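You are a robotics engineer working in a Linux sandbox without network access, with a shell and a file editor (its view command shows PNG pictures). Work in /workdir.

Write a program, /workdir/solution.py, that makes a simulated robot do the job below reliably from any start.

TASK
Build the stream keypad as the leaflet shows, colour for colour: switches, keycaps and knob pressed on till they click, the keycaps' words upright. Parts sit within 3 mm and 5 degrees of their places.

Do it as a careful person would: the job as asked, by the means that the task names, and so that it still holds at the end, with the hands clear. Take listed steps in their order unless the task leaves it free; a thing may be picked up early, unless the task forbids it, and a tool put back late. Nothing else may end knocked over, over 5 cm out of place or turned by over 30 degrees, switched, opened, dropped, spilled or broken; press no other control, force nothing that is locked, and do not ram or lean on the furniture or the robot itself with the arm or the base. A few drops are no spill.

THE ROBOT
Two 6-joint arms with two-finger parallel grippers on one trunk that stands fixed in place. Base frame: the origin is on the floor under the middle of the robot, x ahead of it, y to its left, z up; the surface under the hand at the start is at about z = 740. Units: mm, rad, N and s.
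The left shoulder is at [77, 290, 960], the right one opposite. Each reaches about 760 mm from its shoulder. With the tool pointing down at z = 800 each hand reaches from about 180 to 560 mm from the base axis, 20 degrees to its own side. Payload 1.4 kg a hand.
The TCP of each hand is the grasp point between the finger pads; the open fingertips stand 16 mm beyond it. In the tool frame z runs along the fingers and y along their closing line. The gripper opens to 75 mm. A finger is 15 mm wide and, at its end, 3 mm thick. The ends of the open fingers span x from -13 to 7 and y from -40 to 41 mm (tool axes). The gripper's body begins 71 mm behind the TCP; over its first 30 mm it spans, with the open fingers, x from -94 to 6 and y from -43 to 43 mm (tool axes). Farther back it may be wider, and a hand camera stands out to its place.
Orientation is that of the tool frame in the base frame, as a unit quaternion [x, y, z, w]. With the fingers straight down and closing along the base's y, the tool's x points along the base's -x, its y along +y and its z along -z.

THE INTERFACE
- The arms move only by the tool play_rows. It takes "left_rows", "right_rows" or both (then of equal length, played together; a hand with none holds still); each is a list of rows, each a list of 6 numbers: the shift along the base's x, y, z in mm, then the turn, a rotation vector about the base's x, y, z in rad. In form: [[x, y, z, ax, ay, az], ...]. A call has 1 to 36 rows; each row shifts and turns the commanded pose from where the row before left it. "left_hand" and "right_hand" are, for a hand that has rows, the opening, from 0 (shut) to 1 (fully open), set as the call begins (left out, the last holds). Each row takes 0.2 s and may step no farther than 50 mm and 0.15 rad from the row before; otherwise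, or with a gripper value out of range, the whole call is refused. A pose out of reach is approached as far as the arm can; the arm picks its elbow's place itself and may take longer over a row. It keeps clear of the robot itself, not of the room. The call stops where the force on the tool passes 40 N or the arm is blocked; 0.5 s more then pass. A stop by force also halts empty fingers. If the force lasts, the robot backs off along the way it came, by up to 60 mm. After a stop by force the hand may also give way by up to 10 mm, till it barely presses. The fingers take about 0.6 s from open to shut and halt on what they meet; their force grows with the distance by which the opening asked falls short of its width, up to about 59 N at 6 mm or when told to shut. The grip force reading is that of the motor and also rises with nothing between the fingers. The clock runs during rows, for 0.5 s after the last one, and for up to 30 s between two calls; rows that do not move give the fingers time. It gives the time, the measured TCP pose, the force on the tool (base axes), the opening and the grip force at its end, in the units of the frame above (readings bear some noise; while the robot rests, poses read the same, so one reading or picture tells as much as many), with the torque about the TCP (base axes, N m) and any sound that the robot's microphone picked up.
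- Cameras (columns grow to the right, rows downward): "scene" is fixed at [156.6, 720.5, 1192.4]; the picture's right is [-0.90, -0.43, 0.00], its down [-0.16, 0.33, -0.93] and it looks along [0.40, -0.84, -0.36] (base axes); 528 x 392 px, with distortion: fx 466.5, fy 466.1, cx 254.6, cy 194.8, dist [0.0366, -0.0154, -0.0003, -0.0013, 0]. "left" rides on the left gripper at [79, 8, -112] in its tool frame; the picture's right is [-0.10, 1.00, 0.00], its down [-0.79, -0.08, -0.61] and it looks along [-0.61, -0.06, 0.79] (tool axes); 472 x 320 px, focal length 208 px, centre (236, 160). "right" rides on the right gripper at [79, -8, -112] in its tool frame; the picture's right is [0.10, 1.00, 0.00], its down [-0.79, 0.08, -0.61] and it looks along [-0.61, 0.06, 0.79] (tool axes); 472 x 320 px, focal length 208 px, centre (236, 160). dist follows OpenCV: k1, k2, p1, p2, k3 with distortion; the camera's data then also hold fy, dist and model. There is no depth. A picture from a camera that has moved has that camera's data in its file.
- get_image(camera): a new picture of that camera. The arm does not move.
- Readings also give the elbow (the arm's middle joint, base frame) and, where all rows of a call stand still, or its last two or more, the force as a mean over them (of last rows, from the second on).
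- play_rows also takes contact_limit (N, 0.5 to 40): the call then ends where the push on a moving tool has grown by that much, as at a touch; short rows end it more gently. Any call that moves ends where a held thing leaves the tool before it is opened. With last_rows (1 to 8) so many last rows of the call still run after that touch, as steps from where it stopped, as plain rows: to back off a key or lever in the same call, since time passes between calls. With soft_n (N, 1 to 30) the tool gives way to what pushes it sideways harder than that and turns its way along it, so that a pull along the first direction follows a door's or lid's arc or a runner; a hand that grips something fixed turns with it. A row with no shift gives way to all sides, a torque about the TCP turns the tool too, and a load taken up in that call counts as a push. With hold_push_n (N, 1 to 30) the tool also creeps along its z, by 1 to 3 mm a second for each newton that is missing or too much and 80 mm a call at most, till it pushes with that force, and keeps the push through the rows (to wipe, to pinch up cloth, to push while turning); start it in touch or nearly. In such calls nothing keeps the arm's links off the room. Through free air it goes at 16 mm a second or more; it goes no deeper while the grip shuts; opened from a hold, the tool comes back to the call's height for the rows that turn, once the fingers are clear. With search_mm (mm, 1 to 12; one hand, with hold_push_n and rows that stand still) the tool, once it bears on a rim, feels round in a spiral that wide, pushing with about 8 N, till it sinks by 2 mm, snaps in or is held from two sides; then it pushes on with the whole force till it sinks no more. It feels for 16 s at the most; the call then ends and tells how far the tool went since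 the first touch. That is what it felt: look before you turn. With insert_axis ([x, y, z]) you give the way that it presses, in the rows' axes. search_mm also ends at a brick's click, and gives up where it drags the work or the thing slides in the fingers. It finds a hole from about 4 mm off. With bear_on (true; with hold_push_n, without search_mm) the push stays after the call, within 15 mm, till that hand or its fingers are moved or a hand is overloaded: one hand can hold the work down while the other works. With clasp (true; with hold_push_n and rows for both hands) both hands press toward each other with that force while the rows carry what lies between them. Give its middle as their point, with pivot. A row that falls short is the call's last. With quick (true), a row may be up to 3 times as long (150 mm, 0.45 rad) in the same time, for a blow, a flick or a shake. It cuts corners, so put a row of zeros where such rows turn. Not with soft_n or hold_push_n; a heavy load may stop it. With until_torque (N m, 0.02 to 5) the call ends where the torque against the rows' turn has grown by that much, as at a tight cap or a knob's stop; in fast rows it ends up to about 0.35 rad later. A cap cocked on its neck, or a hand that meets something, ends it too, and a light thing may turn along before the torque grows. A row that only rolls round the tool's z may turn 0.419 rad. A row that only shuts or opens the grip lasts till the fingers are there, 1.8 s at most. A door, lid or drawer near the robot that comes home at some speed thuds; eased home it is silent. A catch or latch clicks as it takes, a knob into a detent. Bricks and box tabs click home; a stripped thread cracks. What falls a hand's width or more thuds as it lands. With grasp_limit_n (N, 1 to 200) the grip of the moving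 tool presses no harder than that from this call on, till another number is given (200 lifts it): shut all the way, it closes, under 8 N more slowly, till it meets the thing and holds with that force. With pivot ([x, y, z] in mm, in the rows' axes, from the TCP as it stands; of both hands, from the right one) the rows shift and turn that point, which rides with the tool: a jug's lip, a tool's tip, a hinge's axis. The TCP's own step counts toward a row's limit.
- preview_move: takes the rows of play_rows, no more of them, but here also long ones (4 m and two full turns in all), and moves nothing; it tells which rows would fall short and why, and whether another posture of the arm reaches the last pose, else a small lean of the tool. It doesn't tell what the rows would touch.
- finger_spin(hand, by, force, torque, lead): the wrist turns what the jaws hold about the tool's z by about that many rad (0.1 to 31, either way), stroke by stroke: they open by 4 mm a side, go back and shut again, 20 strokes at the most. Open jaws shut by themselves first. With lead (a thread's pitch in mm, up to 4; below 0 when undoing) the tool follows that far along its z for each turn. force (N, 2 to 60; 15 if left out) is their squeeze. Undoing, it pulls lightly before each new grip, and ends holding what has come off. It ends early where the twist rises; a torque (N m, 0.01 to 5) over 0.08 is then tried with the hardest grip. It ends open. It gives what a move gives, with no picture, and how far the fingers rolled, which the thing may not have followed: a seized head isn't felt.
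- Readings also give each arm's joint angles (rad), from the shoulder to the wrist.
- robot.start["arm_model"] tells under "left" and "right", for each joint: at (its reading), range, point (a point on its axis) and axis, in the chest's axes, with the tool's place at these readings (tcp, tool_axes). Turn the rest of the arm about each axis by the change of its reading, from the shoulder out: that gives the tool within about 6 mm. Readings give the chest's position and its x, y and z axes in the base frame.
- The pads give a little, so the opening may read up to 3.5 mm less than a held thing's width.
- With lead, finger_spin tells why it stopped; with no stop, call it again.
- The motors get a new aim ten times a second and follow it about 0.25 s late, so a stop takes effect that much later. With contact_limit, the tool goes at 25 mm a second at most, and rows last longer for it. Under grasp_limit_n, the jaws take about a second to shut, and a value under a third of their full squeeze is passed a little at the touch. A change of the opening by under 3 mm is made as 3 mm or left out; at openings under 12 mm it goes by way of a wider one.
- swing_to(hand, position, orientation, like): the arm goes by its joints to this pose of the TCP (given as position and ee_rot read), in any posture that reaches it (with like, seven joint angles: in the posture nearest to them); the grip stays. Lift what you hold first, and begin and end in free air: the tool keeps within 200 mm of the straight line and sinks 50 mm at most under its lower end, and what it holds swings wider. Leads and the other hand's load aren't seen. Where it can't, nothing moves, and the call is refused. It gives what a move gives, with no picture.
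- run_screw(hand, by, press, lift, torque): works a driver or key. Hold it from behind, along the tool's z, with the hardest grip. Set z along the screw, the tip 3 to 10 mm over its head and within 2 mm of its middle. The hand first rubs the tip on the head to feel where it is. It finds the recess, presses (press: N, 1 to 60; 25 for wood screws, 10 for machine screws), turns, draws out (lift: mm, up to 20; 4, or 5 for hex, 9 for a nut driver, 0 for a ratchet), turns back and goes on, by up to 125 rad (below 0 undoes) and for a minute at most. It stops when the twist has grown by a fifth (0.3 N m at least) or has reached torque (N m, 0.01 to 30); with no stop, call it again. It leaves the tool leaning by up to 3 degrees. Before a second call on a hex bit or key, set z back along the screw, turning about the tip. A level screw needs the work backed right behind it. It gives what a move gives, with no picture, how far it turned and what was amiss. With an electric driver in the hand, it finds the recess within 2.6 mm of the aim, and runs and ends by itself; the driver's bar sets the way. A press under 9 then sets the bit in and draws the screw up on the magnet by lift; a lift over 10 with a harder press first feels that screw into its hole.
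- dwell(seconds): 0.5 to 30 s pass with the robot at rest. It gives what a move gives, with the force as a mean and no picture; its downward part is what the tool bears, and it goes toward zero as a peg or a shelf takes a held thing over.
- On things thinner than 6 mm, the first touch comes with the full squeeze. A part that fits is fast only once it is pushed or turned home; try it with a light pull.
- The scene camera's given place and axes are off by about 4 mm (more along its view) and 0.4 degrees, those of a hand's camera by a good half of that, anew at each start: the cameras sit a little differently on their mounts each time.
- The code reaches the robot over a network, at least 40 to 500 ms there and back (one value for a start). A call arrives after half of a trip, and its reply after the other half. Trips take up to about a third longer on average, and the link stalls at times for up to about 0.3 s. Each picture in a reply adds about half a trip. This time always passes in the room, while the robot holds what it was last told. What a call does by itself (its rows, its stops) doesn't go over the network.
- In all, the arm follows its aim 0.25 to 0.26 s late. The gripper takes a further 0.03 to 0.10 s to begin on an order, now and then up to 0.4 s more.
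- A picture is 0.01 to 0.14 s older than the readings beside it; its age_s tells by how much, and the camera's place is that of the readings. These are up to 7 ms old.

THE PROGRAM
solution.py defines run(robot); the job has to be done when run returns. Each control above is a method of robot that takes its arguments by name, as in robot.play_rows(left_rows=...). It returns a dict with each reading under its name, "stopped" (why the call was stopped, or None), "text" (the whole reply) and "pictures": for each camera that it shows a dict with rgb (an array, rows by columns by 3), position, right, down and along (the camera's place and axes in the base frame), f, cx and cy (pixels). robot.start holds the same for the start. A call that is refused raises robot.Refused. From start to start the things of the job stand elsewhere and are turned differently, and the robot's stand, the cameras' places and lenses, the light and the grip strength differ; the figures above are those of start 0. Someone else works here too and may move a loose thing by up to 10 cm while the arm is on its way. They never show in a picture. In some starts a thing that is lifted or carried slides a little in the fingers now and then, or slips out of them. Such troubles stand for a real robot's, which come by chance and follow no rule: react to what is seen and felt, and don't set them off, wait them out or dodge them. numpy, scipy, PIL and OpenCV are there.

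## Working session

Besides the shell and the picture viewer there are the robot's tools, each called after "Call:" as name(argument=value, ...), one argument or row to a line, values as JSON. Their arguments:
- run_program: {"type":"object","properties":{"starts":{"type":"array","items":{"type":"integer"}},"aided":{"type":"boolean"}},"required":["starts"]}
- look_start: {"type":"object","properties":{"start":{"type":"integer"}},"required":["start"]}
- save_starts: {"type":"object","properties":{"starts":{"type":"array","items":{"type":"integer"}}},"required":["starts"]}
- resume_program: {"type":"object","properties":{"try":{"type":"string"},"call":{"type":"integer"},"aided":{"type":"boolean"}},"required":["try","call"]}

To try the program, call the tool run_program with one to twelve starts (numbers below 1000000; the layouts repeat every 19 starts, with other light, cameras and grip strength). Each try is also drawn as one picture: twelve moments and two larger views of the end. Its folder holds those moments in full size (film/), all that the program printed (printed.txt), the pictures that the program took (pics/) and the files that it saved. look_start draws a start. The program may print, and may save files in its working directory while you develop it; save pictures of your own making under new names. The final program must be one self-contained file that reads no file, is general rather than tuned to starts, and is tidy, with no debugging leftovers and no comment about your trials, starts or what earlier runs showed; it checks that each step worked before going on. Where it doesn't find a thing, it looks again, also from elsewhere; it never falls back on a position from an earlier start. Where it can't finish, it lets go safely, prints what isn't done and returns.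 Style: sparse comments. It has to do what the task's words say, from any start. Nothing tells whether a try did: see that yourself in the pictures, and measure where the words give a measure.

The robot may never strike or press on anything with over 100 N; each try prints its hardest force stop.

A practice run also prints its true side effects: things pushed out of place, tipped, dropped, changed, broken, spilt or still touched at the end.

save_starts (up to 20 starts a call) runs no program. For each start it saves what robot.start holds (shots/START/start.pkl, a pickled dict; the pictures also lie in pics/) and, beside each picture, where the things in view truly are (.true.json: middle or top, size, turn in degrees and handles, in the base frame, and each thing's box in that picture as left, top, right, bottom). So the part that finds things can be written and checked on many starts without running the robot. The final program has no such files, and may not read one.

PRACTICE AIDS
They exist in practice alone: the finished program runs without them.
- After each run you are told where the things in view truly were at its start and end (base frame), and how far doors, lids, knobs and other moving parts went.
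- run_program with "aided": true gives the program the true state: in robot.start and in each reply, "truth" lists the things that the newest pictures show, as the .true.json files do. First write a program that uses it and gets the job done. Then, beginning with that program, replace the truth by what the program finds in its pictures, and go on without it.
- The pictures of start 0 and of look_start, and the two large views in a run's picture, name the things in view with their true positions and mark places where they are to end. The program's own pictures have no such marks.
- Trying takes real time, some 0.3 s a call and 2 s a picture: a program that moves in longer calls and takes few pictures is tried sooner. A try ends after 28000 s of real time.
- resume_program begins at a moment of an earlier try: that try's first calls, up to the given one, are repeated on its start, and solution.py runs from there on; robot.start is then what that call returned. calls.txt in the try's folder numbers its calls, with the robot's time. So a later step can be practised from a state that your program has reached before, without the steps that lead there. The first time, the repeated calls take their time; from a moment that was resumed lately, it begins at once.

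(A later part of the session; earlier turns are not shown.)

```bash
cd /workdir && cat src/plan.py src/scout.py
```

```text
class Planner:
    """Chooses arms, grips and resting places by their clearance and by how easily the arms reach them."""
    LEANS = np.array([-30, -20, -10, 0, 9, 17, 25, 33, 41, 49]) * DEG
    VARIANTS = sorted((0.12 * abs(shift) + 0.25 * rise + 0.15 * (10 - spare), shift, rise, spare)
                      for shift in (0, -2, 2, -4, 4, -6) for rise in (0, 1.5, 3) for spare in (10, 7, 5))

    def __init__(self, bench):
        self.bench, self.reserved, self.chance = bench, [], np.random.default_rng(0)

    def crowding(self, p, R, opening, blocks, wanted=4.0):
        points = gripper_points(round(opening)) @ R.T + p
        low = (points[:, 2] - self.bench.ground(points)).min()
        return 0.15 * max(wanted - gap(points, blocks), 0) ** 2 + 3 * max(1.7 - low, 0) ** 2

    def holds(self, part):
        """The ways to take a part, each with its cost, its opening and the tool's slant against the part's axis."""
        solid, blocks = part.solid, self.bench.blocks(part)
        for turn in range(solid.sides):
            own = part.R @ rot(UP * turn * 2 * np.pi / solid.sides)
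            across = own[:, 1]
            down = unit(across * across[2] - UP)
            cants = (0, -0.22, 0.22, -0.44, 0.44) if abs(own[2, 2]) < 0.5 else (0,)
            for lean, cant in product(self.LEANS, cants) if abs(across[2]) < 0.6 else ():
                R = np.c_[np.cross(across, down), across, down] @ rot([cant, 0, 0]) @ rot([0, -lean, 0])
                slant, best = np.arctan2(R[:, 2] @ own[:, 0], -R[:, 2] @ own[:, 2]), (9, None, None)
                for cost, shift, rise, spare in self.VARIANTS:
                    if cost >= best[0]:
                        break
                    tip = [np.clip(4.5 * slant, -2, 2) + shift, 0, solid.low + 5.9 * np.sin(min(abs(slant), 0.5)) + rise]
                    p, opening = part.p + own @ tip - R[:, 2] * TIP, 2 * solid.half + spare
                    # A fingertip's lowest corner squeezes the part out if it bears near the edge of its side.
                    corner = abs(tip[0] - 5.9 * np.cos(slant) * np.clip(slant / 0.15, -1, 1))
                    cost += self.crowding(p, R, opening, blocks) + 2 * across[2] ** 2 + 4 * max(corner + 2.3 - solid.half, 0) ** 2
                    best = min(best, (cost, p, opening), key=lambda option: option[0])
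                if best[1] is not None:
                    yield best[0] + 12 * abs(cant), Hold((best[1], R), part.p, part.R, solid.points), best[2], slant

    def fitting(self, arm, part, hold):
        """The cost of mounting a part straight from this hold, and the part's turn on the case."""
        solid, best = part.solid, (np.inf, None)
        seat, axes = self.bench.on_case(SEATS[part.colour, solid], 0, solid.seat)
        for turn in np.arange(1 if solid is KEYCAP else solid.sides) * 2 * np.pi / solid.sides:
            p, R = hold.tool(seat, axes @ rot(UP * turn))
            if R[1, 1] > 0.7 and R[2, 2] < -0.75 and R[0, 2] > -0.1:
                cost = arm.effort(p, R) + max(arm.radius(seat) - 470, 0) / 90 + abs(R[0, 2] - 0.3)
                if cost < best[0] and solid is not SWITCH:
                    q = arm.joints(p, R, arm.seed(p))
                    cost += 0.8 * (26 - arm.bear(26, q, q)[0])
                best = min(best, (cost, turn), key=lambda option: option[0])
        return best

    def spots(self, part, fitter):
        """Free places to put a part down, on the board or in front of it, with their costs."""
        blocks, (axes, centre), out = self.bench.blocks(part), frame(self.bench.belief["board"]), []
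        for x, y in product(range(280, 600, 20), range(-320, 321, 20)):
            spot = np.array([x, y, 0.0])
            spot[2] = self.bench.ground(spot)
            room = min(gap(spot[None] + 3 * UP, group) for group in [blocks] + self.reserved)
            if room > 28 and abs((spot - centre) @ axes[:, 0]) < 245:
                out.append((abs(fitter.radius(spot) - 390) / 120 + max(335 - x, 0) / 20 + max(45 - room, 0) / 20
                            + np.linalg.norm(spot - part.p) / 400, spot))
        return sorted(out, key=lambda option: option[0])[:90]

    def resting(self, arm, part, hold):
        """The cost and the tool's pose for putting a held part down so that it can best be taken again."""
        seat, axes = self.bench.on_case(SEATS[part.colour, part.solid])
        fitter, tries = min(self.bench.arms, key=lambda other: other.radius(seat)), []
        for lean, (price, spot) in product(self.LEANS, self.spots(part, fitter)):
            own = tool_axes(0, lean) @ hold.R
            tilt = np.arccos(np.clip(own[2, 2], -1, 1))
            if tilt < 35 * DEG:
                price, ahead = price + tilt / 0.4, heading(own[:, 1] * np.sign(axes[0, 1]))
            elif abs(tilt - 90 * DEG) < 20 * DEG:
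                price, ahead = price + 5 + abs(own[2, 2]) * 2, heading(-own[:, 2])
            else:
                continue
            for turn in np.arange(-105, 106, 15) * DEG if arm.radius(spot) < 500 + 250 * lean else ():
                yaw = arm.bearing(spot) + turn
                off = abs(wrap(yaw + ahead - fitter.bearing(spot))) * (part.solid is KEYCAP or tilt > 1)
                tries.append((price + 0.15 * abs(turn) + 0.3 * off + 2 * max(off - 0.7, 0), spot, yaw, lean))
        blocks, best = self.bench.blocks(part), (np.inf, None)
        for cost, spot, yaw, lean in sorted(tries, key=lambda option: option[0])[:500]:
            if cost > best[0] - 0.3:
                break
            R = tool_axes(yaw, lean)
            points = hold.points @ R.T
            p = spot - [*points.mean(0)[:2], points[:, 2].min()]
            cost += self.crowding(p, R, 2 * part.solid.half + 8, blocks)
            if cost < best[0]:
                best = min(best, (cost + arm.effort(p, R), (p, R)), key=lambda option: option[0])
        return best

    def taking(self, part, direct):
        """The arm, hold and opening for a part, and whether it can go straight onto the case from there."""
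        straight, by_rest = [], []
        for cost, hold, opening, slant in self.holds(part):
            left = max(slant - 45 * DEG, -25 * DEG - slant, 0)
            backward = part.solid is KEYCAP and hold.R[0, 1] * self.bench.on_case(0)[1][0, 1] > 0.5
            for arm in self.bench.arms:
                total = cost + arm.effort(*hold.tool(part.p, part.R)) + min(part.tries, 4) * self.chance.uniform(0, 0.5)
                if total < np.inf:
                    fitting = self.fitting(arm, part, hold)[0] if direct else np.inf
                    straight.append((total + fitting, arm, hold, opening, True))
                    hint = min(left / 0.4, 5) + backward + 0.5 * abs(np.clip(slant, -0.5, 0.8) - 0.3)
                    by_rest.append((total + hint, total, arm, hold, opening))
        options = [option for option in straight if option[0] < np.inf]
        if min((option[0] for option in options), default=np.inf) > 2.5:
            for _, total, arm, hold, opening in sorted(by_rest, key=lambda option: option[0])[:6]:
                options.append((total + 2.5 + self.resting(arm, part, hold)[0], arm, hold, opening, False))
        best = min(options, key=lambda option: option[0], default=[np.inf])
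        if best[0] == np.inf:
            raise Trouble("no grip reaches the %s %s" % (part.colour, part.solid.name))
        dbg("plan", part.colour, part.solid.name, "cost %.1f" % best[0], best[1].name, "direct" if best[4] else "via rest", "opening", best[3], "hold", best[2].p, "tool z", best[2].tool(part.p, part.R)[1][:, 2], "yaw %.0f" % (heading(best[2].tool(part.p, part.R)[1][:, 1]) / DEG - 90))
        return best[1:]

    def pressing(self, top):
        """The arm and pose for pushing down on a point with the fingertips."""
        options = []
        for arm, turn, lean in product(self.bench.arms, (0, -np.pi / 2, np.pi / 2), np.arange(0, 36, 5) * DEG):
            R = tool_axes(wrap(2 * self.bench.belief["case"][2] + np.pi) / 2 + turn, lean)
            p = top - R @ [min(30 * lean, 5.9), 0, TIP]
            cost = arm.effort(p, R) + arm.radius(top) / 100 + 2 * lean + 0.3 * abs(turn) + 0.3 * arm.parked
            options.append((cost + self.chance.uniform(0, 0.2), arm, p, R))
        return min(options, key=lambda option: option[0])[1:]

    def post_grip(self, arm, goal):
        """How an arm best takes the shaft or a pin on its side of the case, to draw the case to the goal."""
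        bench, options = self.bench, []
        centre, axes = bench.on_case(0)
        blocks = bench.blocks("case")
        for u, lean, turn in product((*PINS, SHAFT), np.arange(15, 53, 3) * DEG, (0, -0.2)):
            post = bench.on_case(u, 0, 5.5 if u == SHAFT else 2.3)[0]
            if (post - centre)[1] * arm.side > 0:
                yaw = arm.bearing(post) * (1 + turn)
                R = tool_axes(yaw, lean)
                p = post - rot(UP * yaw) @ [np.clip(4 * (0.8 - lean), 0, 2), 0, 0] - R @ [5.9, 0, TIP]
                hold = Hold((p, R), centre, axes, box(0, 0, 1, 1, 0, 1))
                ends = (p, R), hold.tool(frame(goal)[1] + CASE_TOP * UP, frame(goal)[0])
                options.append((sum(arm.effort(*end) + self.crowding(*end, 24, blocks) for end in ends)
                                + lean - 0.3 * (u == SHAFT), hold))
        cost, hold = min(options, key=lambda option: option[0])
        dbg("post grip", arm.name, "cost %.1f" % cost, hold.tool(centre, axes)[0], "lean %.0f" % (np.arccos(-hold.R[2, 2]) / DEG))
        if cost == np.inf:
            raise Trouble("the %s arm does not reach the case" % arm.name)
        return hold

    def plate_grip(self, p, axes):
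        """The arm, hold and opening for the plate at this pose, and whether that is its middle web."""
        bench, options = self.bench, []
        seat, seat_axes = bench.on_case(ROW)
        seat_axes = facing(seat_axes)
        blocks, depth = bench.blocks("plate"), 4.3
        for arm, u, lean in product(bench.arms, (0, -76.5, 76.5), np.arange(26, 54, 3) * DEG):
            R = axes @ tool_axes(np.pi / 2, lean)
            corner = p + axes @ [u, depth * (np.tan(lean) - 1 / np.tan(lean)) / 2, PLATE[2] - depth]
            tool = corner - R @ [5.9, 0, TIP], R
            hold = Hold(tool, p, axes, PLATE_BOX)
            cost = arm.effort(*tool) + lean + 8 * max(lean - 44 * DEG, 0) + 0.15 * max(-gap(gripper_points(30) @ R.T + tool[0] + 3 * UP, blocks), 0) ** 2
            cost += 3 if u else arm.effort(*hold.tool(seat, seat_axes)) + 20 * max(lean - 38 * DEG, 0)
            options.append((cost, arm, hold, 31 if u else 21, u == 0))
        best = min(options, key=lambda option: option[0])
        dbg("plate grip", best[1].name, "cost %.1f" % best[0], best[4], "lean %.0f" % (np.arccos(-best[2].R[2, 2]) / DEG))
        if best[0] == np.inf:
            raise Trouble("no arm reaches the plate")
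        return best[1:]

    def viewpoint(self, point, views):
        """The arm and pose from which to see a point from close by, and from another side than in these views."""
        blocks, options = self.bench.blocks(), []
        for arm, turn, lean in product(self.bench.arms, np.arange(-80, 81, 20) * DEG, np.array((0, 10, 20, 30, 40, 49)) * DEG):
            R = tool_axes(arm.bearing(point) + turn, lean)
            sight, points = R @ [-0.21, 0, 0.978], gripper_points(60) @ R.T
            eye = R @ arm.mount_at
            distance = (eye[2] - points[:, 2].min() + 18) / -sight[2]
            while gap(points + point - sight * distance - eye, blocks) < 12 or body_gaps(point - sight * distance - eye, R)[0] < 20:
                distance += 5
            cost = distance / -sight[2] / 40 + 1.5 * abs(lean - 0.35) + 0.2 * abs(turn) + 0.5 * arm.parked
            cost += max(-arm.side * point[1], 0) / 100
            cost += sum(3 * max(0.55 - np.linalg.norm(sight - unit(point - view.at)), 0) for view in views)
            options.append((cost, arm, point - sight * distance - eye, R))
        best = (np.inf,)
        for cost, arm, p, R in sorted(options, key=lambda option: option[0]):
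            if cost < best[0]:
                best = min(best, (cost + arm.effort(p, R), arm, p, R), key=lambda option: option[0])
        if best[0] == np.inf:
            raise Trouble("no camera gets near %s" % np.round(point))
        return best[1:]


TURNS = np.diag([0, 0, 0, 0.2, 0.2, 0.2])[3:]


class Scout:
    """Finds the small parts by their colours, and their kinds and poses by fitting their solids."""
    CELL = 3.0
    GRID = np.moveaxis(np.mgrid[170:800:CELL, -480:480:CELL, 0:1], 0, -1)[:, :, 0]

    def __init__(self, bench, plan):
        self.bench, self.plan, self.empty, self.last, self.anyhow = bench, plan, [], {}, False

    def solids(self, colour):
        return [solid for other, solid in SEATS if other == colour and (colour, solid) not in self.bench.mounted]

    def distances(self, point):
        return np.linalg.norm((self.GRID - point)[..., :2], axis=-1)

    def lookalikes(self, view, colour, grow):
        """Where a picture has this colour but no loose part: on the plate, the circuit board or a mounted part."""
        bench = self.bench
        hulls = [points for (other, _), points in zip(bench.mounted, bench.hulls(loose=False)) if other == colour]
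        for v, half in (((-15.5, 2), (15.5, 2)) if bench.seated else ((0, 17.5),)) * (colour == "green"):
            hulls.append(placed(box(ROW, v, 87.5, half, CASE_TOP, CASE_TOP + 1), bench.belief["case"]))
        brass = cover(view, bench.plate_hull() * (colour in ("yellow", "orange")), grow)
        if colour == "orange":
            brass[cv2.cvtColor(cv2.blur(view.image, (3, 3)), cv2.COLOR_RGB2HSV)[..., 0] < 26] = 0
        return brass | cover(view, hulls, grow)

    def patch(self, view, colour, middle):
        return Patch(view, colour, middle, view.fingers | self.lookalikes(view, colour, 1), 18)

    def evidence(self, view, colour, grid):
        """How much each point of a grid looks like a part of this colour, and how well the view shows it."""
        bench, b = self.bench, self.bench.belief
        hulls = bench.hulls(loose=False)
        if colour in ("white", "yellow", "orange"):
            hulls += bench.rim_hulls()
        if colour == "white":
            hulls += bench.case_hull() + bench.plate_hull()
        points = grid + UP * (bench.ground(grid) + 8)[..., None]
        pixels = view.pixel(points)
        known = (sample(view.gripper, pixels) == 0) & (pixels > 0).all(-1) & (pixels < view.size - 1).all(-1)
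        known &= ((points - view.at) @ view.axes[:, 2] > 30) & (grid[..., 0] < b["board"][0] + 190)
        free = sample(cover(view, hulls, 2) | self.lookalikes(view, colour, 2), pixels) == 0
        if colour == "white":
            light = np.log(sample(view.image.min(2), pixels) + 8)
            ground = cv2.morphologyEx(light, cv2.MORPH_OPEN, np.ones((11, 11)))
            vivid = sample(np.ptp(view.image, axis=2) / (view.image.max(2) + 8), pixels) * free > 0.38
            score = np.clip((light - ground - 0.12) / 0.2, 0, 1) * (cv2.dilate(np.uint8(vivid), np.ones((7, 7))) == 0)
        else:
            score = sample(tinted(view.image, colour).astype(np.float32), pixels)
            free &= cv2.dilate(np.uint8(cv2.blur(score * free, (25, 25)) > 0.42), np.ones((25, 25))) == 0
        score, known = (score * known * free).astype(np.float32), known.astype(np.float32)
        inner = cv2.blur(score, (5, 5))
        outer = (cv2.blur(score, (17, 17)) * 17 ** 2 - cv2.blur(score, (11, 11)) * 11 ** 2) / (17 ** 2 - 11 ** 2)
        near = np.minimum(220 / np.linalg.norm(points - view.at, axis=-1), 1.2) ** 3
        return inner - 2 * outer, cv2.blur(known, (5, 5)) ** 3 * near

    def survey(self, views, colour, grid):
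        scores, weights = np.array([self.evidence(view, colour, grid) for view in views]).swapaxes(0, 1)
        return (scores * weights).sum(0) / (weights.sum(0) + 0.05), weights.sum(0)

    def note(self, views, skip=None):
        """Brings the list of loose parts up to date with these pictures, and gives how well they show the bench."""
        bench, seen = self.bench, 0
        for colour in filter(self.solids, ("white", *HUES)):
            score, seen = self.survey(views, colour, self.GRID)
            for part in [part for part in bench.loose if part.colour == colour]:
                near = self.distances(part.middle()) < 14
                if part is not skip and colour != "white" and near.any() and seen[near].min() > 0.5:
                    peak = np.where(near, score, -1).argmax()
                    part.p[:2] += (self.GRID.reshape(-1, 3)[peak] - part.middle())[:2] * (not part.known)
                    if score.flat[peak] < 0.05:
                        self.lose(part)
                        continue
                score[self.distances(part.middle()) < 24] = 0
            for other, point in self.empty:
                score[self.distances(point) < 18 * (other == colour)] = 0
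            while True:
                held = [arm.hold.part for arm in bench.arms if arm.hold and arm.hold.part]
                missing = len(self.solids(colour)) > sum(part.colour == colour for part in bench.loose + held)
                if score.max() < (0.15 if missing else 1 if colour == "white" else 0.45):
                    break
                spot = self.GRID.reshape(-1, 3)[score.argmax()]
                bench.loose.append(Part(colour, spot + UP * bench.ground(spot)))
                dbg("  noted", colour, spot, "%.2f" % score.max())
                score[self.distances(spot) < 24] = 0
        return seen

    def lose(self, part):
        dbg("  lost", part.colour, part.p)
        self.last[part.colour] = part.p
        if part in self.bench.loose:
            self.bench.loose.remove(part)

    def find(self, colour, solid):
        """A loose part with its pose. Where it is missing, looks first round its last place and then all over."""
        bench, seen = self.bench, 0
        for _ in range(16):
            parts = [part for part in bench.loose if part.colour == colour and (part.solid is solid or not part.known)]
            for part in sorted(parts, key=lambda part: not part.known):
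                if self.inspect(part) and part.solid is solid:
                    return part
            reach = np.minimum(*(self.distances(arm.kin.point[0]) for arm in bench.arms))
            odds = 0.03 + np.exp(-(self.distances(self.last.get(colour, np.array([400, 0, 0]))) / 120) ** 2)
            odds *= np.exp(-3 * seen) * (reach < 640) * (self.GRID[..., 0] > 220)
            point = self.GRID.reshape(-1, 3)[np.where((reach < 600) & (self.GRID[..., 0] > 250), cv2.blur(odds, (40, 40)), 0).argmax()]
            dbg("  search", colour, point)
            seen = seen + self.note([bench.overview(point + UP * MAT)])
        self.empty, self.anyhow = [], self.anyhow or colour == "white"
        for part in bench.loose:
            part.known &= part.colour != colour
        raise Trouble("the %s %s is not to be seen" % (colour, solid.name))

    def inspect(self, part):
        """Looks at a part from close by till its kind and pose are clear, and tells whether it is there at all."""
        bench, views = self.bench, []
        while len(views) < 5:
            arm, p, R = self.plan.viewpoint(part.middle(), views)
            bench.travel(arm, p, R, 60)
            views.append(bench.look(arm, (8, 5, 3, 2)))
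            best, *others = self.identify(part, views, self.solids(part.colour))
            rivals = [fit.merit for fit in others if fit.solid is not best.solid or fit.R[:, 2] @ best.R[:, 2] < 0.9]
            legible = best.solid is not KEYCAP or best.R[2, 2] < 0.97 or best.word[0] - best.word[1:].max() > 0.9
            dbg_fit(bench, part, views, best, rivals)
            blank = part.colour == "white" and len(views) > 2 and best.word[0] < 1.5 and not self.anyhow
            if best.areas[-1] < -60 or (len(views) > 1 and best.area < 0) or blank:
                self.empty.append((part.colour, part.middle()))
                self.lose(part)
                self.note(views[-1:])
                return False
            part.solid, (part.p, part.R), part.word = best.solid, best.poses[-1], best.word
            if len(views) > 1 and legible and best.merit > max(rivals, default=-np.inf) + 25:
                break
        part.known = True
        bench.belief.reset("part", part.middle()[:2], [20, 20])
        sight_part(bench.belief, views[-1], part.middle())
        self.note(views, part)
        return True

    def track(self, part, view, hold=None):
        """Corrects a part's pose by one picture; fingers that have shut on it have turned and centred it."""
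        belief, middle, R, ways = self.bench.belief, part.middle(), part.R, TURNS[2:] / 2
        if hold:
            p, held = hold.thing(view.p, view.R)
            across = unit(view.R[:, 1] * [1, 1, 0])
            shift = across * ((p + held @ part.solid.middle - middle) @ across)
            middle = middle + shift
            belief.mean[belief.slot["part"]] += shift[:2]
            belief.fade("part", 1, 0.4 + 2 * np.abs(across[:2]))
            R, ways = rot(UP * rotvec(held @ R.T)[2]) @ R, [np.r_[3 * np.cross(across, UP), 0, 0, 0], np.r_[0, 0, 0, 0.01 * UP]]
        patch = self.patch(view, part.colour, middle)
        fit = Fit([patch], part.solid, middle, R, part.points()[:, 2].min(), ways, 0.3 if hold else 4).refine(5)
        if not hold:
            moved = Fit([patch], part.solid, middle, R, fit.floor, ways).align(10).refine(5)
            fit = max(fit, moved, key=lambda fit: fit.merit)
        dbg_track(self.bench, part, view, fit, hold)
        if not hold and (fit.gain[0] < 130 or (fit.area < -120 and fit.word[0] < 0.8)):
            self.lose(part)
            raise Trouble("the %s is no longer where it was" % part)
        part.p, part.R, part.word = fit.p, fit.R, part.word + fit.word
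        part.p = part.p + sight_part(belief, view, part.middle()) - part.middle()
        dbg("    sighted", part.p - fit.p)

    def locate(self, part, views, reach):
        """The likeliest middle of a part within this reach of where it was."""
        n = int(reach / self.CELL) + 12
        around = part.middle() * [1, 1, 0] + np.moveaxis(np.mgrid[-n:n + 1, -n:n + 1, 0:1], 0, -1)[:, :, 0] * self.CELL
        far = np.linalg.norm(around - around[n, n], axis=-1)
        score = cv2.GaussianBlur(self.survey(views, part.colour, around)[0], (0, 0), 1) - 0.3 * (far / reach) ** 2
        spot = around.reshape(-1, 3)[score.argmax()]
        return spot + UP * (self.bench.ground(spot) + 8)

    def by_word(self, patches, spot, floor):
        """The fit of an upright keycap that its word alone suggests."""
        p, tried = np.r_[spot[:2], floor], []
        for yaw in np.arange(0, 90, 7.5) * DEG:
            read = [read_word(patch.view, patch.colour, p, rot(UP * yaw), 36) for patch in patches]
            tried += [(sum(scores[k] for scores, _ in read), yaw + k * np.pi / 2, [(s[k], d[k]) for s, d in read]) for k in range(4)]
        _, yaw, found = max(tried, key=lambda t: t[0])
        fit = Fit(patches, KEYCAP, spot, rot(UP * yaw), floor, TURNS[2:]).align(8)
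        for i, (score, shift) in enumerate(found):
            fit.first[i] = spot + shift if score > 0.5 else fit.first[i]
        return fit

    def identify(self, part, views, solids):
        """The fits of these solids to the part, in all the ways it may lie, with the best first."""
        spot, fits = self.locate(part, views, 25), []
        floor = spot[2] - 8
        patches = [self.patch(view, part.colour, spot) for view in views]
        for solid in solids:
            tried = []
            for tilt in (*solid.rests, 0.55, 1.1, 2.5):
                for turn in np.arange(0, 2 * np.pi / (solid.sides if tilt in (0, np.pi) else 1), np.pi / (6 if tilt else 12)):
                    fit = Fit(patches, solid, spot, rot(UP * turn) @ rot([tilt, 0, 0]), floor, TURNS[2 * (tilt in solid.rests):])
                    fit.doubt = 0 if tilt == 0 else 10 + 5 * (tilt not in solid.rests) + 15 * (tilt > 2)
                    tried.append(fit.align(8))
            tried.sort(key=lambda fit: fit.doubt - fit.area)
            chosen = []
            for fit in tried:
                if all(other.axes[:, 2] @ fit.axes[:, 2] < 0.9 for other in chosen) and (len(chosen) < 4 or abs(fit.axes[2, 2]) > 0.99):
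                    chosen.append(fit)
            if solid is KEYCAP:
                chosen.append(self.by_word(patches, spot, floor))
            for fit in chosen:
                fit.doubt += 15 * any(other.known and other is not part and str(other) == part.colour + " " + solid.name
                                      for other in self.bench.loose)
                fits.append(fit.turn_to_word().refine(3).turn_to_word().refine(3))
        return sorted(fits, key=lambda fit: -fit.merit)
```

```bash
cd /workdir && cat src/bench.py; cat src/kin.py; cat src/dev.py; cat final.py build.sh m1.py m3.py
```

```text
class Bench:
    """The arms, and what is known of the board, the case, the plate and the parts."""
    SAFE = CASE_TOP + 45
    LOOKOUTS = np.array([(440, 130, 940, -10, 22), (330, 230, 900, 0, -5), (400, 60, 880, -25, 5), (470, 230, 870, -40, 15),
                         (240, 130, 880, -10, -5)])

    def __init__(self, robot):
        self.robot, self.belief, self.sounds = robot, Belief(), []
        self.arms = [Arm(name, robot, self.belief, self.sounds) for name in ("left", "right")]
        self.plate_on_board, self.askew, self.seated = None, False, False
        self.loose, self.mounted, self.calibrations = [], [], 0

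    @property
    def plate(self):
        """The pose of the plate while it lies loose; it moves with the board."""
        if self.plate_on_board:
            R, t = frame(self.belief["board"])
            return R @ self.plate_on_board[0] + t, R @ self.plate_on_board[1]

    @plate.setter
    def plate(self, pose):
        R, t = frame(self.belief["board"])
        self.plate_on_board = pose and (R.T @ (pose[0] - t), R.T @ pose[1])

    def clicked(self):
        heard = " ".join(self.sounds)
        return heard.rfind("snap") > heard.rfind("pop")

    def on_case(self, u, v=0.0, height=0.0):
        return placed([u, v, CASE_TOP + height], self.belief["case"]), frame(self.belief["case"])[0]

    def rim_hulls(self):
        sides = [(s * 271.5, 0, 3.5, 160) for s in (-1, 1)] + [(u, s * 156.5, 25, 3.5) for s in (-1, 1) for u in range(-250, 251, 50)]
        return [placed(box(*side, TABLE, RIM), self.belief["board"]) for side in sides]

    def case_hull(self):
        return [placed(box(0, 0, 110, 40, MAT, CASE_TOP), self.belief["case"])] if "case" in self.belief.slot else []

    def plate_hull(self):
        pose = self.on_case(ROW) if self.seated else self.plate
        return [PLATE_BOX @ pose[1].T + pose[0]] if pose else []

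    def hulls(self, loose=True):
        """The corners of the parts that are loose or mounted."""
        out = [part.points() for part in self.loose if loose]
        for colour, solid in self.mounted:
            p, R = self.on_case(SEATS[colour, solid], 0, solid.seat)
            out.append(solid.points @ R.T + p)
        return out

    def things(self, view):
        hidden = view.gripper | cover(view, self.hulls(), 2)
        out = [("board", BOARD_EDGES, hidden | cover(view, self.case_hull() + self.plate_hull(), 2))]
        if self.case_hull():
            R, t = frame(self.belief["case"])
            over = cover(view, self.plate_hull(), 2) if self.plate and self.plate[0][2] > RAILS + 3 else 0
            out.append(("case", seated_edges((view.at - t) @ R) if self.seated else CASE_EDGES, hidden | over))
        return out

    def fit(self, view, reaches=(5, 3, 2)):
        view.tally, self.belief.cov = register(self.belief, view, self.things, reaches)
        return view

    def best_fit(self, view, trials, reaches):
        """Fits from each pair of prior and offset, and keeps what explains most."""
        b, tried = self.belief, []
        for prior, offset in trials:
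            b.mean = prior
            tally, cov = register(b, view, self.things, reaches, offset)
            tried.append((sum(2 * good - seen for seen, good in tally.values()), b.mean, cov, tally))
        _, b.mean, b.cov, view.tally = max(tried, key=lambda t: t[0])
        view.arm.place_camera(view)

    def fit_anew(self, view, tries, reaches):
        """Fits a picture that may be far off, from random draws of the belief."""
        mean, root = self.belief.mean, np.linalg.cholesky(self.belief.cov)
        draws = np.random.default_rng(0).normal(size=(tries, len(mean))) @ root.T
        self.best_fit(view, [(mean, draw * min(k / 5, 1.5)) for k, draw in enumerate(draws)], reaches)

    def fit_first(self, view):
        """Fits an arm's first picture, and then slides the board along each axis, as its lines are much alike."""
        b = self.belief
        prior, cov = b.mean, b.cov
        self.fit_anew(view, 40, (26, 16, 10, 6, 4, 3, 2))
        rate = view.arm.place_camera(view)
        rate[:2, b.slot["board"]] -= np.eye(3)[:2]
        ways = np.linalg.solve(rate @ cov @ rate.T, rate @ cov)
        for way in ways[[0, 1, 0]]:
            b.cov = cov
            self.best_fit(view, [(prior, b.mean - prior + way * shift) for shift in range(-56, 57, 8)], (6, 4, 3, 2))

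    def look(self, arm, reaches=(5, 3, 2)):
        b, view = self.belief, arm.look()
        before = b.mean.copy(), b.cov.copy()
        if not fitted(self.fit(view, reaches)):
            dbg("  refit", view.tally)
            b.mean, b.cov = before
            b.fade(arm.name + " play", 1, 2 * arm.PLAY)
            self.fit_anew(view, 10, (12, 8, 5, 3, 2))
            dbg("  refitted", view.tally)
            if not fitted(view):
                b.mean, b.cov = before
                arm.place_camera(view)
        dbg_note(self, view)
        return view

    def check_case(self, view):
        """Finds the case again if this picture shows that it has moved."""
        if not fitted(view, "case"):
            self.find_case(self.overview(self.on_case(0)[0] + 30 * UP, view.arm))
            raise Trouble("the case is no longer where it was")

    def nudged(self, size=1.0):
        """The case and the board may have slid a little."""
        for name in ("case", "board"):
            self.belief.fade(name, 1, size * np.array([0.5, 0.5, 0.003]))

    def ground(self, points):
        """The height of what lies under these points."""
        def within(name, u, halves):
            R, t = frame(self.belief[name])
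            return (np.abs(((points - t) @ R)[..., :2] - (u, 0)) < halves).all(-1)

        tops = [(within("case", SEATS[colour, solid], solid.half - 1), CASE_TOP + solid.top) for colour, solid in self.mounted[::-1]]
        tops += [(within("case", ROW, PLATE[:2]) & self.seated, CASE_TOP + PLATE[2]), (within("case", 0, (109, 39)), CASE_TOP),
                 (within("board", 0, (275, 160)), MAT)]
        return np.select(*zip(*tops), TABLE)

    def blocks(self, skip=None):
        """All that stands above the table and the mat, as boxes: centres, axes and half sizes."""
        b, level = self.belief, []
        for s, pin in zip((-1, 1), PINS):
            level += [("board", s * 271.5, 0, 3.5, 160, TABLE, RIM), ("board", 0, s * 156.5, 275, 3.5, TABLE, RIM),
                      ("board", s * 48, 95, 2.5, 20, MAT, RAILS), ("case", pin, 0, 2.5, 2.5, MAT, CASE_TOP + 7)]
        level += [("case", 0, 0, 110, 40, MAT, CASE_TOP), ("case", SHAFT, 0, 3, 3, MAT, CASE_TOP + 14)]
        if self.seated:
            level.append(("case", ROW, 0, *PLATE[:2], MAT, CASE_TOP + PLATE[2]))
        for colour, solid in self.mounted:
            level.append(("case", SEATS[colour, solid], 0, solid.half - 0.5, solid.half - 0.5, MAT, CASE_TOP + solid.top))
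        out = [(placed([u, v, (low + high) / 2], b[name]), frame(b[name])[0], (du, dv, (high - low) / 2))
               for name, u, v, du, dv, low, high in level if name != skip]
        out += [(part.middle(), part.R, (part.solid.half, part.solid.half, part.solid.height / 2))
                for part in self.loose if part is not skip]
        if self.plate and skip != "plate":
            out.append((self.plate_hull()[0].mean(0), self.plate[1], (*PLATE[:2], PLATE[2] / 2)))
        return [np.array(column) for column in zip(*out)]

    def raised(self, arm, q, points):
        """The joints with the tool lifted from q as far as travel needs."""
        p, R = arm.model(q, np.zeros(3))[:2]
        rise = max(0, self.SAFE - p[2] - (points @ R[2]).min())
        while body_gaps(p + rise * UP, R)[0] < 20:
            rise += 10
        p, R, _ = arm.kin.forward(q)
        return arm.kin.inverse(p + rise * UP, R, q)[0]

    def travel(self, arm, p, R, opening=None, alone=True):
        """Goes up, across by the joints and down to a pose; slowly with a load."""
        other = self.arms[arm is self.arms[0]]
        if alone and not other.parked:
            self.park(other)
        if arm.adrift:
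            arm.lift(20)
        points = np.vstack([gripper_points(75), arm.hold.points if arm.hold else np.zeros((0, 3))])
        pace, start, end = 18 if arm.hold else 45, arm.q, arm.joints(p, R, arm.seed(p), short=25)
        steps = int(np.abs(end - start).max() / 0.12) + 1
        path = [start]
        for q in [self.raised(arm, start + (end - start) * k / steps, points) for k in range(steps + 1)] + [end]:
            far = np.linalg.norm(arm.kin.forward(q)[0] - arm.kin.forward(path[-1])[0])
            n = int(np.ceil(max(far, np.abs(q - path[-1]).max() * 250) / pace - 0.02))
            path += list(np.linspace(path[-1], q, n + 1)[1:])
        arm.go(path + [end], opening=opening)

    def park(self, arm):
        self.travel(arm, np.array([260, arm.side * 380, 940.0]), tool_axes(0), alone=False)
        arm.parked = True

    def lookout(self, arm, x, y, z, yaw, lean):
        self.travel(arm, np.array([x, arm.side * y, z], float), tool_axes(arm.side * yaw * DEG, lean * DEG), 75)
        return arm.look()

    def overview(self, point, arm=None):
        """Looks at the bench round a point."""
        arm = arm or min(self.arms, key=lambda arm: arm.radius(point))
        R = tool_axes(arm.bearing(point) / 2, np.clip((arm.radius(point) - 400) / 500, 0, 0.6))
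        p = point - R @ [-0.33, 0, 0.94] * 230 - R @ arm.mount_at
        while min(body_gaps(p, R)) < 30:
            p[0] += 10
        while arm.radius(p) > 400 and arm.effort(p, R) > 1:
            p -= rot(UP * arm.bearing(p))[:, 0] * 15
        self.travel(arm, p, R, 75)
        return self.look(arm, (12, 8, 5, 3, 2))

    def calibrate(self):
        """Looks over the bench with each hand, each time from a little elsewhere, and finds the cameras' places, the
        arms' errors and the flat things."""
        b, views, again = self.belief, [], self.calibrations
        self.plate_on_board, self.calibrations = None, again + 1
        b.clear()
        b.reset("part", 0, [20, 20])
        for arm in self.arms:
            arm.forget()
        for arm in self.arms:
            own = [self.lookout(arm, *pose) for pose in self.LOOKOUTS + again * np.array([0, -10, 12, 4, -3])]
            arm.fit_mount(own)
            views += own
        for i, view in enumerate(views):
            arm = view.arm
            arm.place_camera(view)
            b.reset(arm.name + " play", 0, arm.PLAY)
            if i == 0:
                self.find_board(view)
            if i % len(self.LOOKOUTS) == 0:
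                self.fit_first(view)
            else:
                self.fit(view, (12, 8, 5, 3, 2))
        nearer = views[0 if b["board"][1] > 0 else len(self.LOOKOUTS)]
        self.fit(nearer)
        self.find_case(nearer)
        self.find_plate(nearer, [RAILS])
        for view in views:
            b.reset(view.arm.name + " play", 0, view.arm.PLAY)
            self.fit(view, (6, 4, 3, 2))
            dbg_note(self, view)
        self.find_plate(nearer, [RAILS])
        for arm in self.arms:
            b.reset(arm.name + " play", 0, arm.PLAY)
        for name, share in (("board", 0.8), ("case", 0.65)):
            seen, good = np.sum([view.tally[name] for view in views], 0)
            if good <= (share - 0.07 * again) * seen:
                raise Trouble("the pictures do not agree on the %s" % name)
        return views

    def find_board(self, view):
        light = view.image.mean(2)
        table = np.percentile(light[:130], 80)
        dark = np.clip((0.75 * table - light) / (0.15 * table), -1, 1)
        _, place = seek_rectangle(view, dark, MAT, 268, 153, 30, np.arange(-110, -69, 2) * DEG)
        self.belief.reset("board", place, [40, 50, 0.1])

    def on_board(self, view, margin=-6):
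        return cover(view, [placed(box(0, 0, 268 + margin, 156 + margin, MAT, CASE_TOP), self.belief["board"])]) > 0

    def find_case(self, view):
        b, inside, light = self.belief, self.on_board(view), view.image.mean(2)
        mat = np.median(light[inside & (view.gripper == 0)])
        pale = np.clip((view.image[..., 1] - 1.3 * mat) / (0.2 * mat), -1, 1) * inside
        _, (x, y, turn) = seek_rectangle(view, pale, CASE_TOP, 109, 39, 10, np.arange(0, 180, 2) * DEG)
        trials = []
        for t, u in product((turn, turn - np.pi), (-7, 0, 7)):
            b.reset("case", (x + u * np.cos(t), y + u * np.sin(t), t), [8, 8, 0.06])
            trials.append((b.mean.copy(), 0))
        self.best_fit(view, trials, (6, 4, 3, 2))

    def plate_fit(self, view, p, R, shift, turn, askew):
        hidden = view.gripper | cover(view, self.hulls(), 2) | cover(view, self.case_hull() * int(p[2] < CASE_TOP - 8))
        return fit_plate(view, p, R, [shift, shift, *((3, 0.06, 0.06) if askew else (0.05, 0.001, 0.001)), turn], hidden)

    def find_plate(self, view, levels, margin=-6):
        """Seeks the plate lying level at these heights, and else aslant."""
        brass = np.clip((view.image @ MIXES[BRASS] - 45) / 15, -1, 1) * self.on_board(view, margin)
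        brass, guesses = cv2.morphologyEx(brass.astype(np.float32), cv2.MORPH_CLOSE, np.ones((9, 9))), []
        for level in levels:
            _, place = seek_rectangle(view, brass, level + 4, *PLATE[:2], 12, np.arange(-180, 0, 3) * DEG)
            guesses += [(placed([u, 0, level], place), frame(place)[0]) for u in range(-32, 33, 8)]
        fits = [(*self.plate_fit(view, *guess, 8, 0.06, askew), askew) for guess in guesses for askew in {False, len(levels) > 1}]
        blocks = self.blocks("plate")

        def merit(fit):
            under = PLATE_UNDERSIDE @ fit[2].T + fit[1]
            afloat = min(gap(under, blocks), (under[:, 2] - self.ground(under)).min())
            return fit[0] - 0.12 * fit[3] - 0.04 * max(abs(afloat) - 3, 0)

        share, p, R, self.askew = max(fits, key=merit)
        self.plate = (p, R) if share > 0.4 else None
        dbg("find plate %.2f" % share, p, rotvec(R) / DEG, self.askew, tr(self, "switch plate"))

    def seek_plate(self, near):
        """Looks for the plate from several places."""
        self.plate = None
        for shift, arm in product(([0, 0, 0], [-50, 70, 0], [-50, -70, 0]), sorted(self.arms, key=lambda arm: arm.radius(near))):
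            if not self.plate:
                self.find_plate(self.overview(near + shift, arm), (TABLE, MAT, RAILS, CASE_TOP, CASE_TOP + 6), 40)
        if not self.plate:
            raise Trouble("the plate is not to be seen")

    def track_plate(self, view):
        share, p, R = self.plate_fit(view, *self.plate, 3, 0.03, self.askew)
        dbg("  plate %.2f" % share, p - self.plate[0], rotvec(R @ self.plate[1].T) / DEG, view.tally)
        self.plate = (p, R) if share > 0.3 else None
        if not self.plate:
            raise Trouble("the plate is no longer where it was")


def fitted(view, *names):
    """Whether the edges in view, of these things or of all, lie where they should."""
    seen, good = np.sum([view.tally[name] for name in names or view.tally], 0)
    return good >= 0.5 * seen - 10


def gap(points, blocks):
    """The least distance from the points to the boxes; below 0 inside."""
    centres, axes, halves = blocks
    out = np.abs((points - centres[:, None]) @ axes) - halves[:, None]
    return (np.linalg.norm(np.maximum(out, 0), axis=2) + np.minimum(out.max(2), 0)).min()
from contextlib import suppress
from functools import lru_cache
from itertools import product

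import numpy as np
import cv2
from scipy.ndimage import gaussian_filter1d, maximum_filter1d
from scipy.optimize import least_squares
from scipy.spatial.transform import Rotation

UP = np.array([0, 0, 1.0])
DEG = np.pi / 180


def rot(v):
    return cv2.Rodrigues(np.asarray(v, float))[0]


def rotvec(R):
    axis = np.array([R[2, 1] - R[1, 2], R[0, 2] - R[2, 0], R[1, 0] - R[0, 1]]) / 2
    sine, cosine = np.linalg.norm(axis), (np.trace(R) - 1) / 2
    return axis * np.arctan2(sine, cosine) / (sine + 1e-12) if cosine > -0.9 else Rotation.from_matrix(R).as_rotvec()


def wrap(angle):
    return (angle + np.pi) % (2 * np.pi) - np.pi


def heading(v):
    return np.arctan2(v[1], v[0])


def unit(v):
    return v / (np.linalg.norm(v) + 1e-12)


def tool_axes(yaw, lean=0.0):
    """Fingers down, camera toward the robot; then leaning away from the camera and turned about z."""
    return rot([0, 0, yaw]) @ rot([0, -lean, 0]) @ np.diag([-1.0, 1.0, -1.0])


class Kinematics:
    def __init__(self, model, chest):
        use = [i for i, r in enumerate(model["range"]) if r[1] > r[0]]
        self.use = use
        self.at = np.array(model["at"])[use]
        self.lo, self.hi = np.array(model["range"])[use].T
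        self.point = np.array(model["point"])[use] + chest
        self.axis = np.array(model["axis"])[use]
        self.axis /= np.linalg.norm(self.axis, axis=1)[:, None]
        self.tcp = np.array(model["tcp"]) + chest
        u, _, vt = np.linalg.svd(np.array(model["tool_axes"]).T)
        self.axes = u @ vt
        # With its elbow nearly straight the arm follows its aims erratically.
        upper, fore = np.cross(np.diff(self.point[1:4], axis=0), self.axis[2])
        self.lo[2] = self.at[2] - np.arctan2(np.cross(upper, fore) @ self.axis[2], upper @ fore) + 0.21

    def forward(self, q):
        R, t = np.eye(3), np.zeros(3)
        points, axes = [], []
        for p, a, d in zip(self.point, self.axis, q - self.at):
            points.append(R @ p + t)
            axes.append(R @ a)
            S = rot(a * d)
            t = t + R @ (p - S @ p)
            R = R @ S
        tcp = R @ self.tcp + t
        axes = np.array(axes)
        J = np.vstack([np.cross(axes, tcp - np.array(points)).T, axes.T])
        return tcp, R @ self.axes, J

    def inverse(self, p, R, q):
        w = np.array([1, 1, 2, 300, 300, 300.0])
        misses = [np.inf] * 4
        for _ in range(60):
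            p0, R0, J = self.forward(q)
            e = np.r_[p - p0, rotvec(R @ R0.T)] * w
            misses.append(np.linalg.norm(e))
            if misses[-1] < 0.05 or misses[-1] > 0.97 * misses[-5]:
                break
            J = J * w[:, None]
            for _ in range(2):
                dq = np.linalg.solve(J.T @ J + 20 * np.eye(6), J.T @ e)
                J = J * np.where(dq < 0, q > self.lo, q < self.hi)
            dq *= 0.4 / max(np.abs(dq).max(), 0.4)
            q = np.clip(q + dq, self.lo, self.hi)
        return q, misses[-1]

import pickle, time, builtins, copy, traceback
np.set_printoptions(precision=1, suppress=True, linewidth=200)
_out = open("out.txt", "w")
SPY = None
def dbg(*a):
    builtins.print(SPY.n if SPY else "", *a, file=_out, flush=True)
NAMES = {"keypad switch": SWITCH, "stream keycap": KEYCAP, "volume knob": KNOB}
ORDER = [(k[0], k[1].name) for i in range(6) for k in (LEAFLET[i], LEAFLET[6 + i])] + [("teal", "knob")]
def dbg_short(reply):
    for l in reply["text"].split("\n"):
        if "out of reach" in l and "short by 0.0 mm" not in l: dbg("SHORT", l)
def things_of(tr):
    return (tr["things"] if isinstance(tr, dict) else tr) or []
class Spy:
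    def __init__(s, robot):
        s.r, s.start, s.Refused, s.log, s.truth, s.n, s.known, s.metas, s.shift = robot, robot.start, robot.Refused, [], [], 0, {}, [], None
        s.see(robot.start.get("truth"))
    def see(s, truth):
        if not truth: return
        s.truth = things_of(truth); small = [t for t in s.truth if t["name"] in NAMES]
        if len(small) == 13: s.known.update(zip(ORDER, small)); return
        if not s.known or not small: return
        # ordered matching by kind and distance
        n, m = len(small), 13; C = np.full((n + 1, m + 1), 1e9); C[0] = 0
        d = lambda i, j: 1e6 if NAMES[small[i]["name"]].name != ORDER[j][1] else np.sqrt(np.linalg.norm(np.subtract(small[i]["centre"], s.known[ORDER[j]]["centre"])))
        for i in range(n):
            for j in range(m): C[i + 1, j + 1] = min(C[i + 1, j], C[i, j] + d(i, j))
        j = m
        for i in range(n, 0, -1):
            while C[i, j] == C[i, j - 1]: j -= 1
            s.known[ORDER[j - 1]] = small[i - 1]; j -= 1
    def __getattr__(s, name):
        if name.startswith("__"): raise AttributeError(name)
        def call(**kw):
            res = getattr(s.r, name)(**kw); s.n += 1
            s.see(res.get("truth"))
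            s.log.append((name, kw, {k: v for k, v in res.items() if k not in ("truth", "pictures")}))
            return res
        return call
def truth(tr, name):
    return [x for x in things_of(tr) if x["name"] == name]
def tr(B, name):
    return [(t["centre"], t["yaw"], t["tilt"]) for t in truth(B.robot.truth, name)]
def mine(B, part):
    t = B.robot.known.get((part.colour, part.solid.name)); c = truth(B.robot.truth, "keypad case")
    if not t or not c: return ""
    c = c[0]; d = (np.array(t["centre"]) - c["centre"]) @ rot(UP * c["yaw"] * DEG)
    return "TRUE du %.0f dv %.0f h %.0f yaw %.0f tilt %.0f" % (d[0] - SEATS[part.colour, part.solid], d[1], t["foot_top_z"][0] - 769, wrap((t["yaw"] - c["yaw"]) * DEG) / DEG, t["tilt"])
def dbg_note(B, view):
    if not hasattr(view, "meta"):
        view.meta = dict(n=view.n); B.robot.metas.append(view.meta)
    view.meta.update(arm=view.arm.name, at=view.at, axes=view.axes, f=view.f, c=view.c, p=view.p, R=view.R, width=view.width, tally=view.tally, truth=view.truth, known=view.known,
                     hold=view.arm.hold and (view.arm.hold.p, view.arm.hold.R, view.arm.hold.points), plate=(B.plate, B.seated), mounted=[(c, s.name) for c, s in B.mounted],
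                     places={k: B.belief[k].copy() for k in ("board", "case") if k in B.belief.slot}, loose=[(p.colour, p.solid.name, p.p, p.R, p.known) for p in B.loose])
def dbg_true(B, colour, solid, p, R):
    t = B.robot.known.get((colour, solid.name))
    if not t: return ""
    if B.robot.shift is None: anchor(B)
    c, yaw = to_mine(B, t); e = p + R @ solid.middle - c; dy = (heading(R[:, 0]) - yaw) / DEG; dy = (dy + 180) % 360 - 180 if solid is KEYCAP else (dy + 45) % 90 - 45
    return "| ERR %s dyaw %.0f tilt %.0f/%.0f" % (e, dy, np.arccos(np.clip(R[2, 2], -1, 1)) / DEG, t["tilt"])
def dbg_fit(B, part, views, best, rivals):
    views[-1].meta["inspect"] = (part.colour, best.solid.name); views[-1].meta["fit"] = (part.colour, best.solid.name, *best.poses[-1])
    dbg("  seen", part.colour, best.solid.name, views[-1].arm.name, best.poses[-1][0], "areas", np.round(best.areas), "gains", np.round(best.gain), "margin %.0f" % (best.merit - max(rivals, default=0)), best.word if best.solid is KEYCAP else "", dbg_true(B, part.colour, best.solid, *best.poses[-1]))
def dbg_track(B, part, view, fit, hold):
    view.meta["fit"] = (part.colour, part.solid.name, fit.p, fit.R); view.meta["held"] = hold is not None
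    dbg("  track", fit.p - part.p, "%.1f" % (rotvec(fit.R @ part.R.T)[2] / DEG), "area %.0f gain %.0f" % (fit.area, fit.gain[0]), fit.word if part.solid is KEYCAP else "", list(view.tally.values()), dbg_true(B, part.colour, part.solid, fit.p, fit.R))
_look = Arm.look
def look2(self):
    v = _look(self); v.n, v.truth, v.known = SPY.n, SPY.truth, dict(SPY.known); return v
Arm.look = look2
class _P(pickle.Pickler):
    def persistent_id(s, o):
        if isinstance(o, Spy): return ("robot",)
        if isinstance(o, Solid): return ("cls", o.name.upper())
        if isinstance(o, type) and globals().get(o.__name__) is o and o.__module__ == Spy.__module__: return ("cls", o.__name__)
class _U(pickle.Unpickler):
    def persistent_load(s, k): return s.robot if k[0] == "robot" else globals()[k[1]]
def dbg_ckpt(J, tag):
    r = J.bench.robot
    for a in J.bench.arms: a.reply = {k: v for k, v in a.reply.items() if k not in ("pictures", "truth")}
    _P(open("ck_%s.pkl" % tag, "wb")).dump(dict(J=J, n=r.n, truth=r.truth, shift=r.shift, known=r.known)); dbg("CKPT", tag, r.n, "cpu %.0f" % time.process_time())
def resume(robot, path):
    u = _U(open("/workdir/runs/" + path, "rb")); u.robot = robot; d = u.load()
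    robot.n, robot.truth, robot.shift, robot.known = d["n"], d["truth"], d["shift"], d["known"]
    return d["J"]
def to_mine(B, t):
    c, yaw = B.robot.shift; p = B.belief["board"]; d = p[2] - yaw
    return rot([0, 0, d]) @ (np.array(t["centre"]) - [c[0], c[1], 0]) + [p[0], p[1], 0], np.radians(t["yaw"]) + d
def anchor(B):
    t = (truth(B.robot.start["truth"], "keypad work board") or truth(B.robot.truth, "keypad work board"))[0]; B.robot.shift = (t["centre"], np.radians(t["yaw"]))
def run(robot):
    global SPY
    SPY = Spy(robot)
    try:
        main(SPY)
    except BaseException:
        dbg(traceback.format_exc())
    finally:
        pickle.dump(dict(log=SPY.log, metas=SPY.metas), open("log.pkl", "wb"))
# builds the final solution.py: no dev code
import re,subprocess
s=''.join(open(f'/workdir/src/{f}.py').read() for f in open('/workdir/order.txt').read().split() if f!='dev')
def sub(a,b):
    global s
    assert s.count(a)==1,(a,s.count(a)); s=s.replace(a,b)
s=re.sub(r'(?m)^ *dbg\w*\(.*\n','',s)
sub('    view.found = found\n','')
sub('''        self.go_on()

    def go_on(self):
        bench = self.bench
        if not bench.seated:
            self.persist(self.bring_case_near, 4)
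        if not bench.seated and not self.persist(self.seat_plate, 10):
''','''        self.persist(self.bring_case_near, 4)
        if not self.persist(self.seat_plate, 10):
''')
s=open('/workdir/src/head.txt').read()+s+'''

def run(robot):
    job = Job(robot)
    job.build()
    job.leave()
'''
assert 'dbg' not in s and 'truth' not in s
compile(s,'solution.py','exec')
open('/workdir/solution.py','w').write(s); print(len(s.split('\n')),'lines')
#!/bin/bash
cd /workdir; cat $(for f in $(cat order.txt); do echo src/$f.py; done) $1 > solution.py; python3 -m py_compile solution.py
def main(robot):
    job = Job(robot)
    job.build()
    job.leave()
def main(robot):
    J = Job(robot)
    for k in range(4):
        views = J.bench.calibrate()
        dbg("CAL", k, [v.tally for v in views], J.bench.belief["board"], J.bench.belief["case"], J.bench.plate[0], tr(J.bench, "keypad work board"), tr(J.bench, "keypad case"))
        for arm in J.bench.arms: J.let_go(arm)
    J.leave()
```

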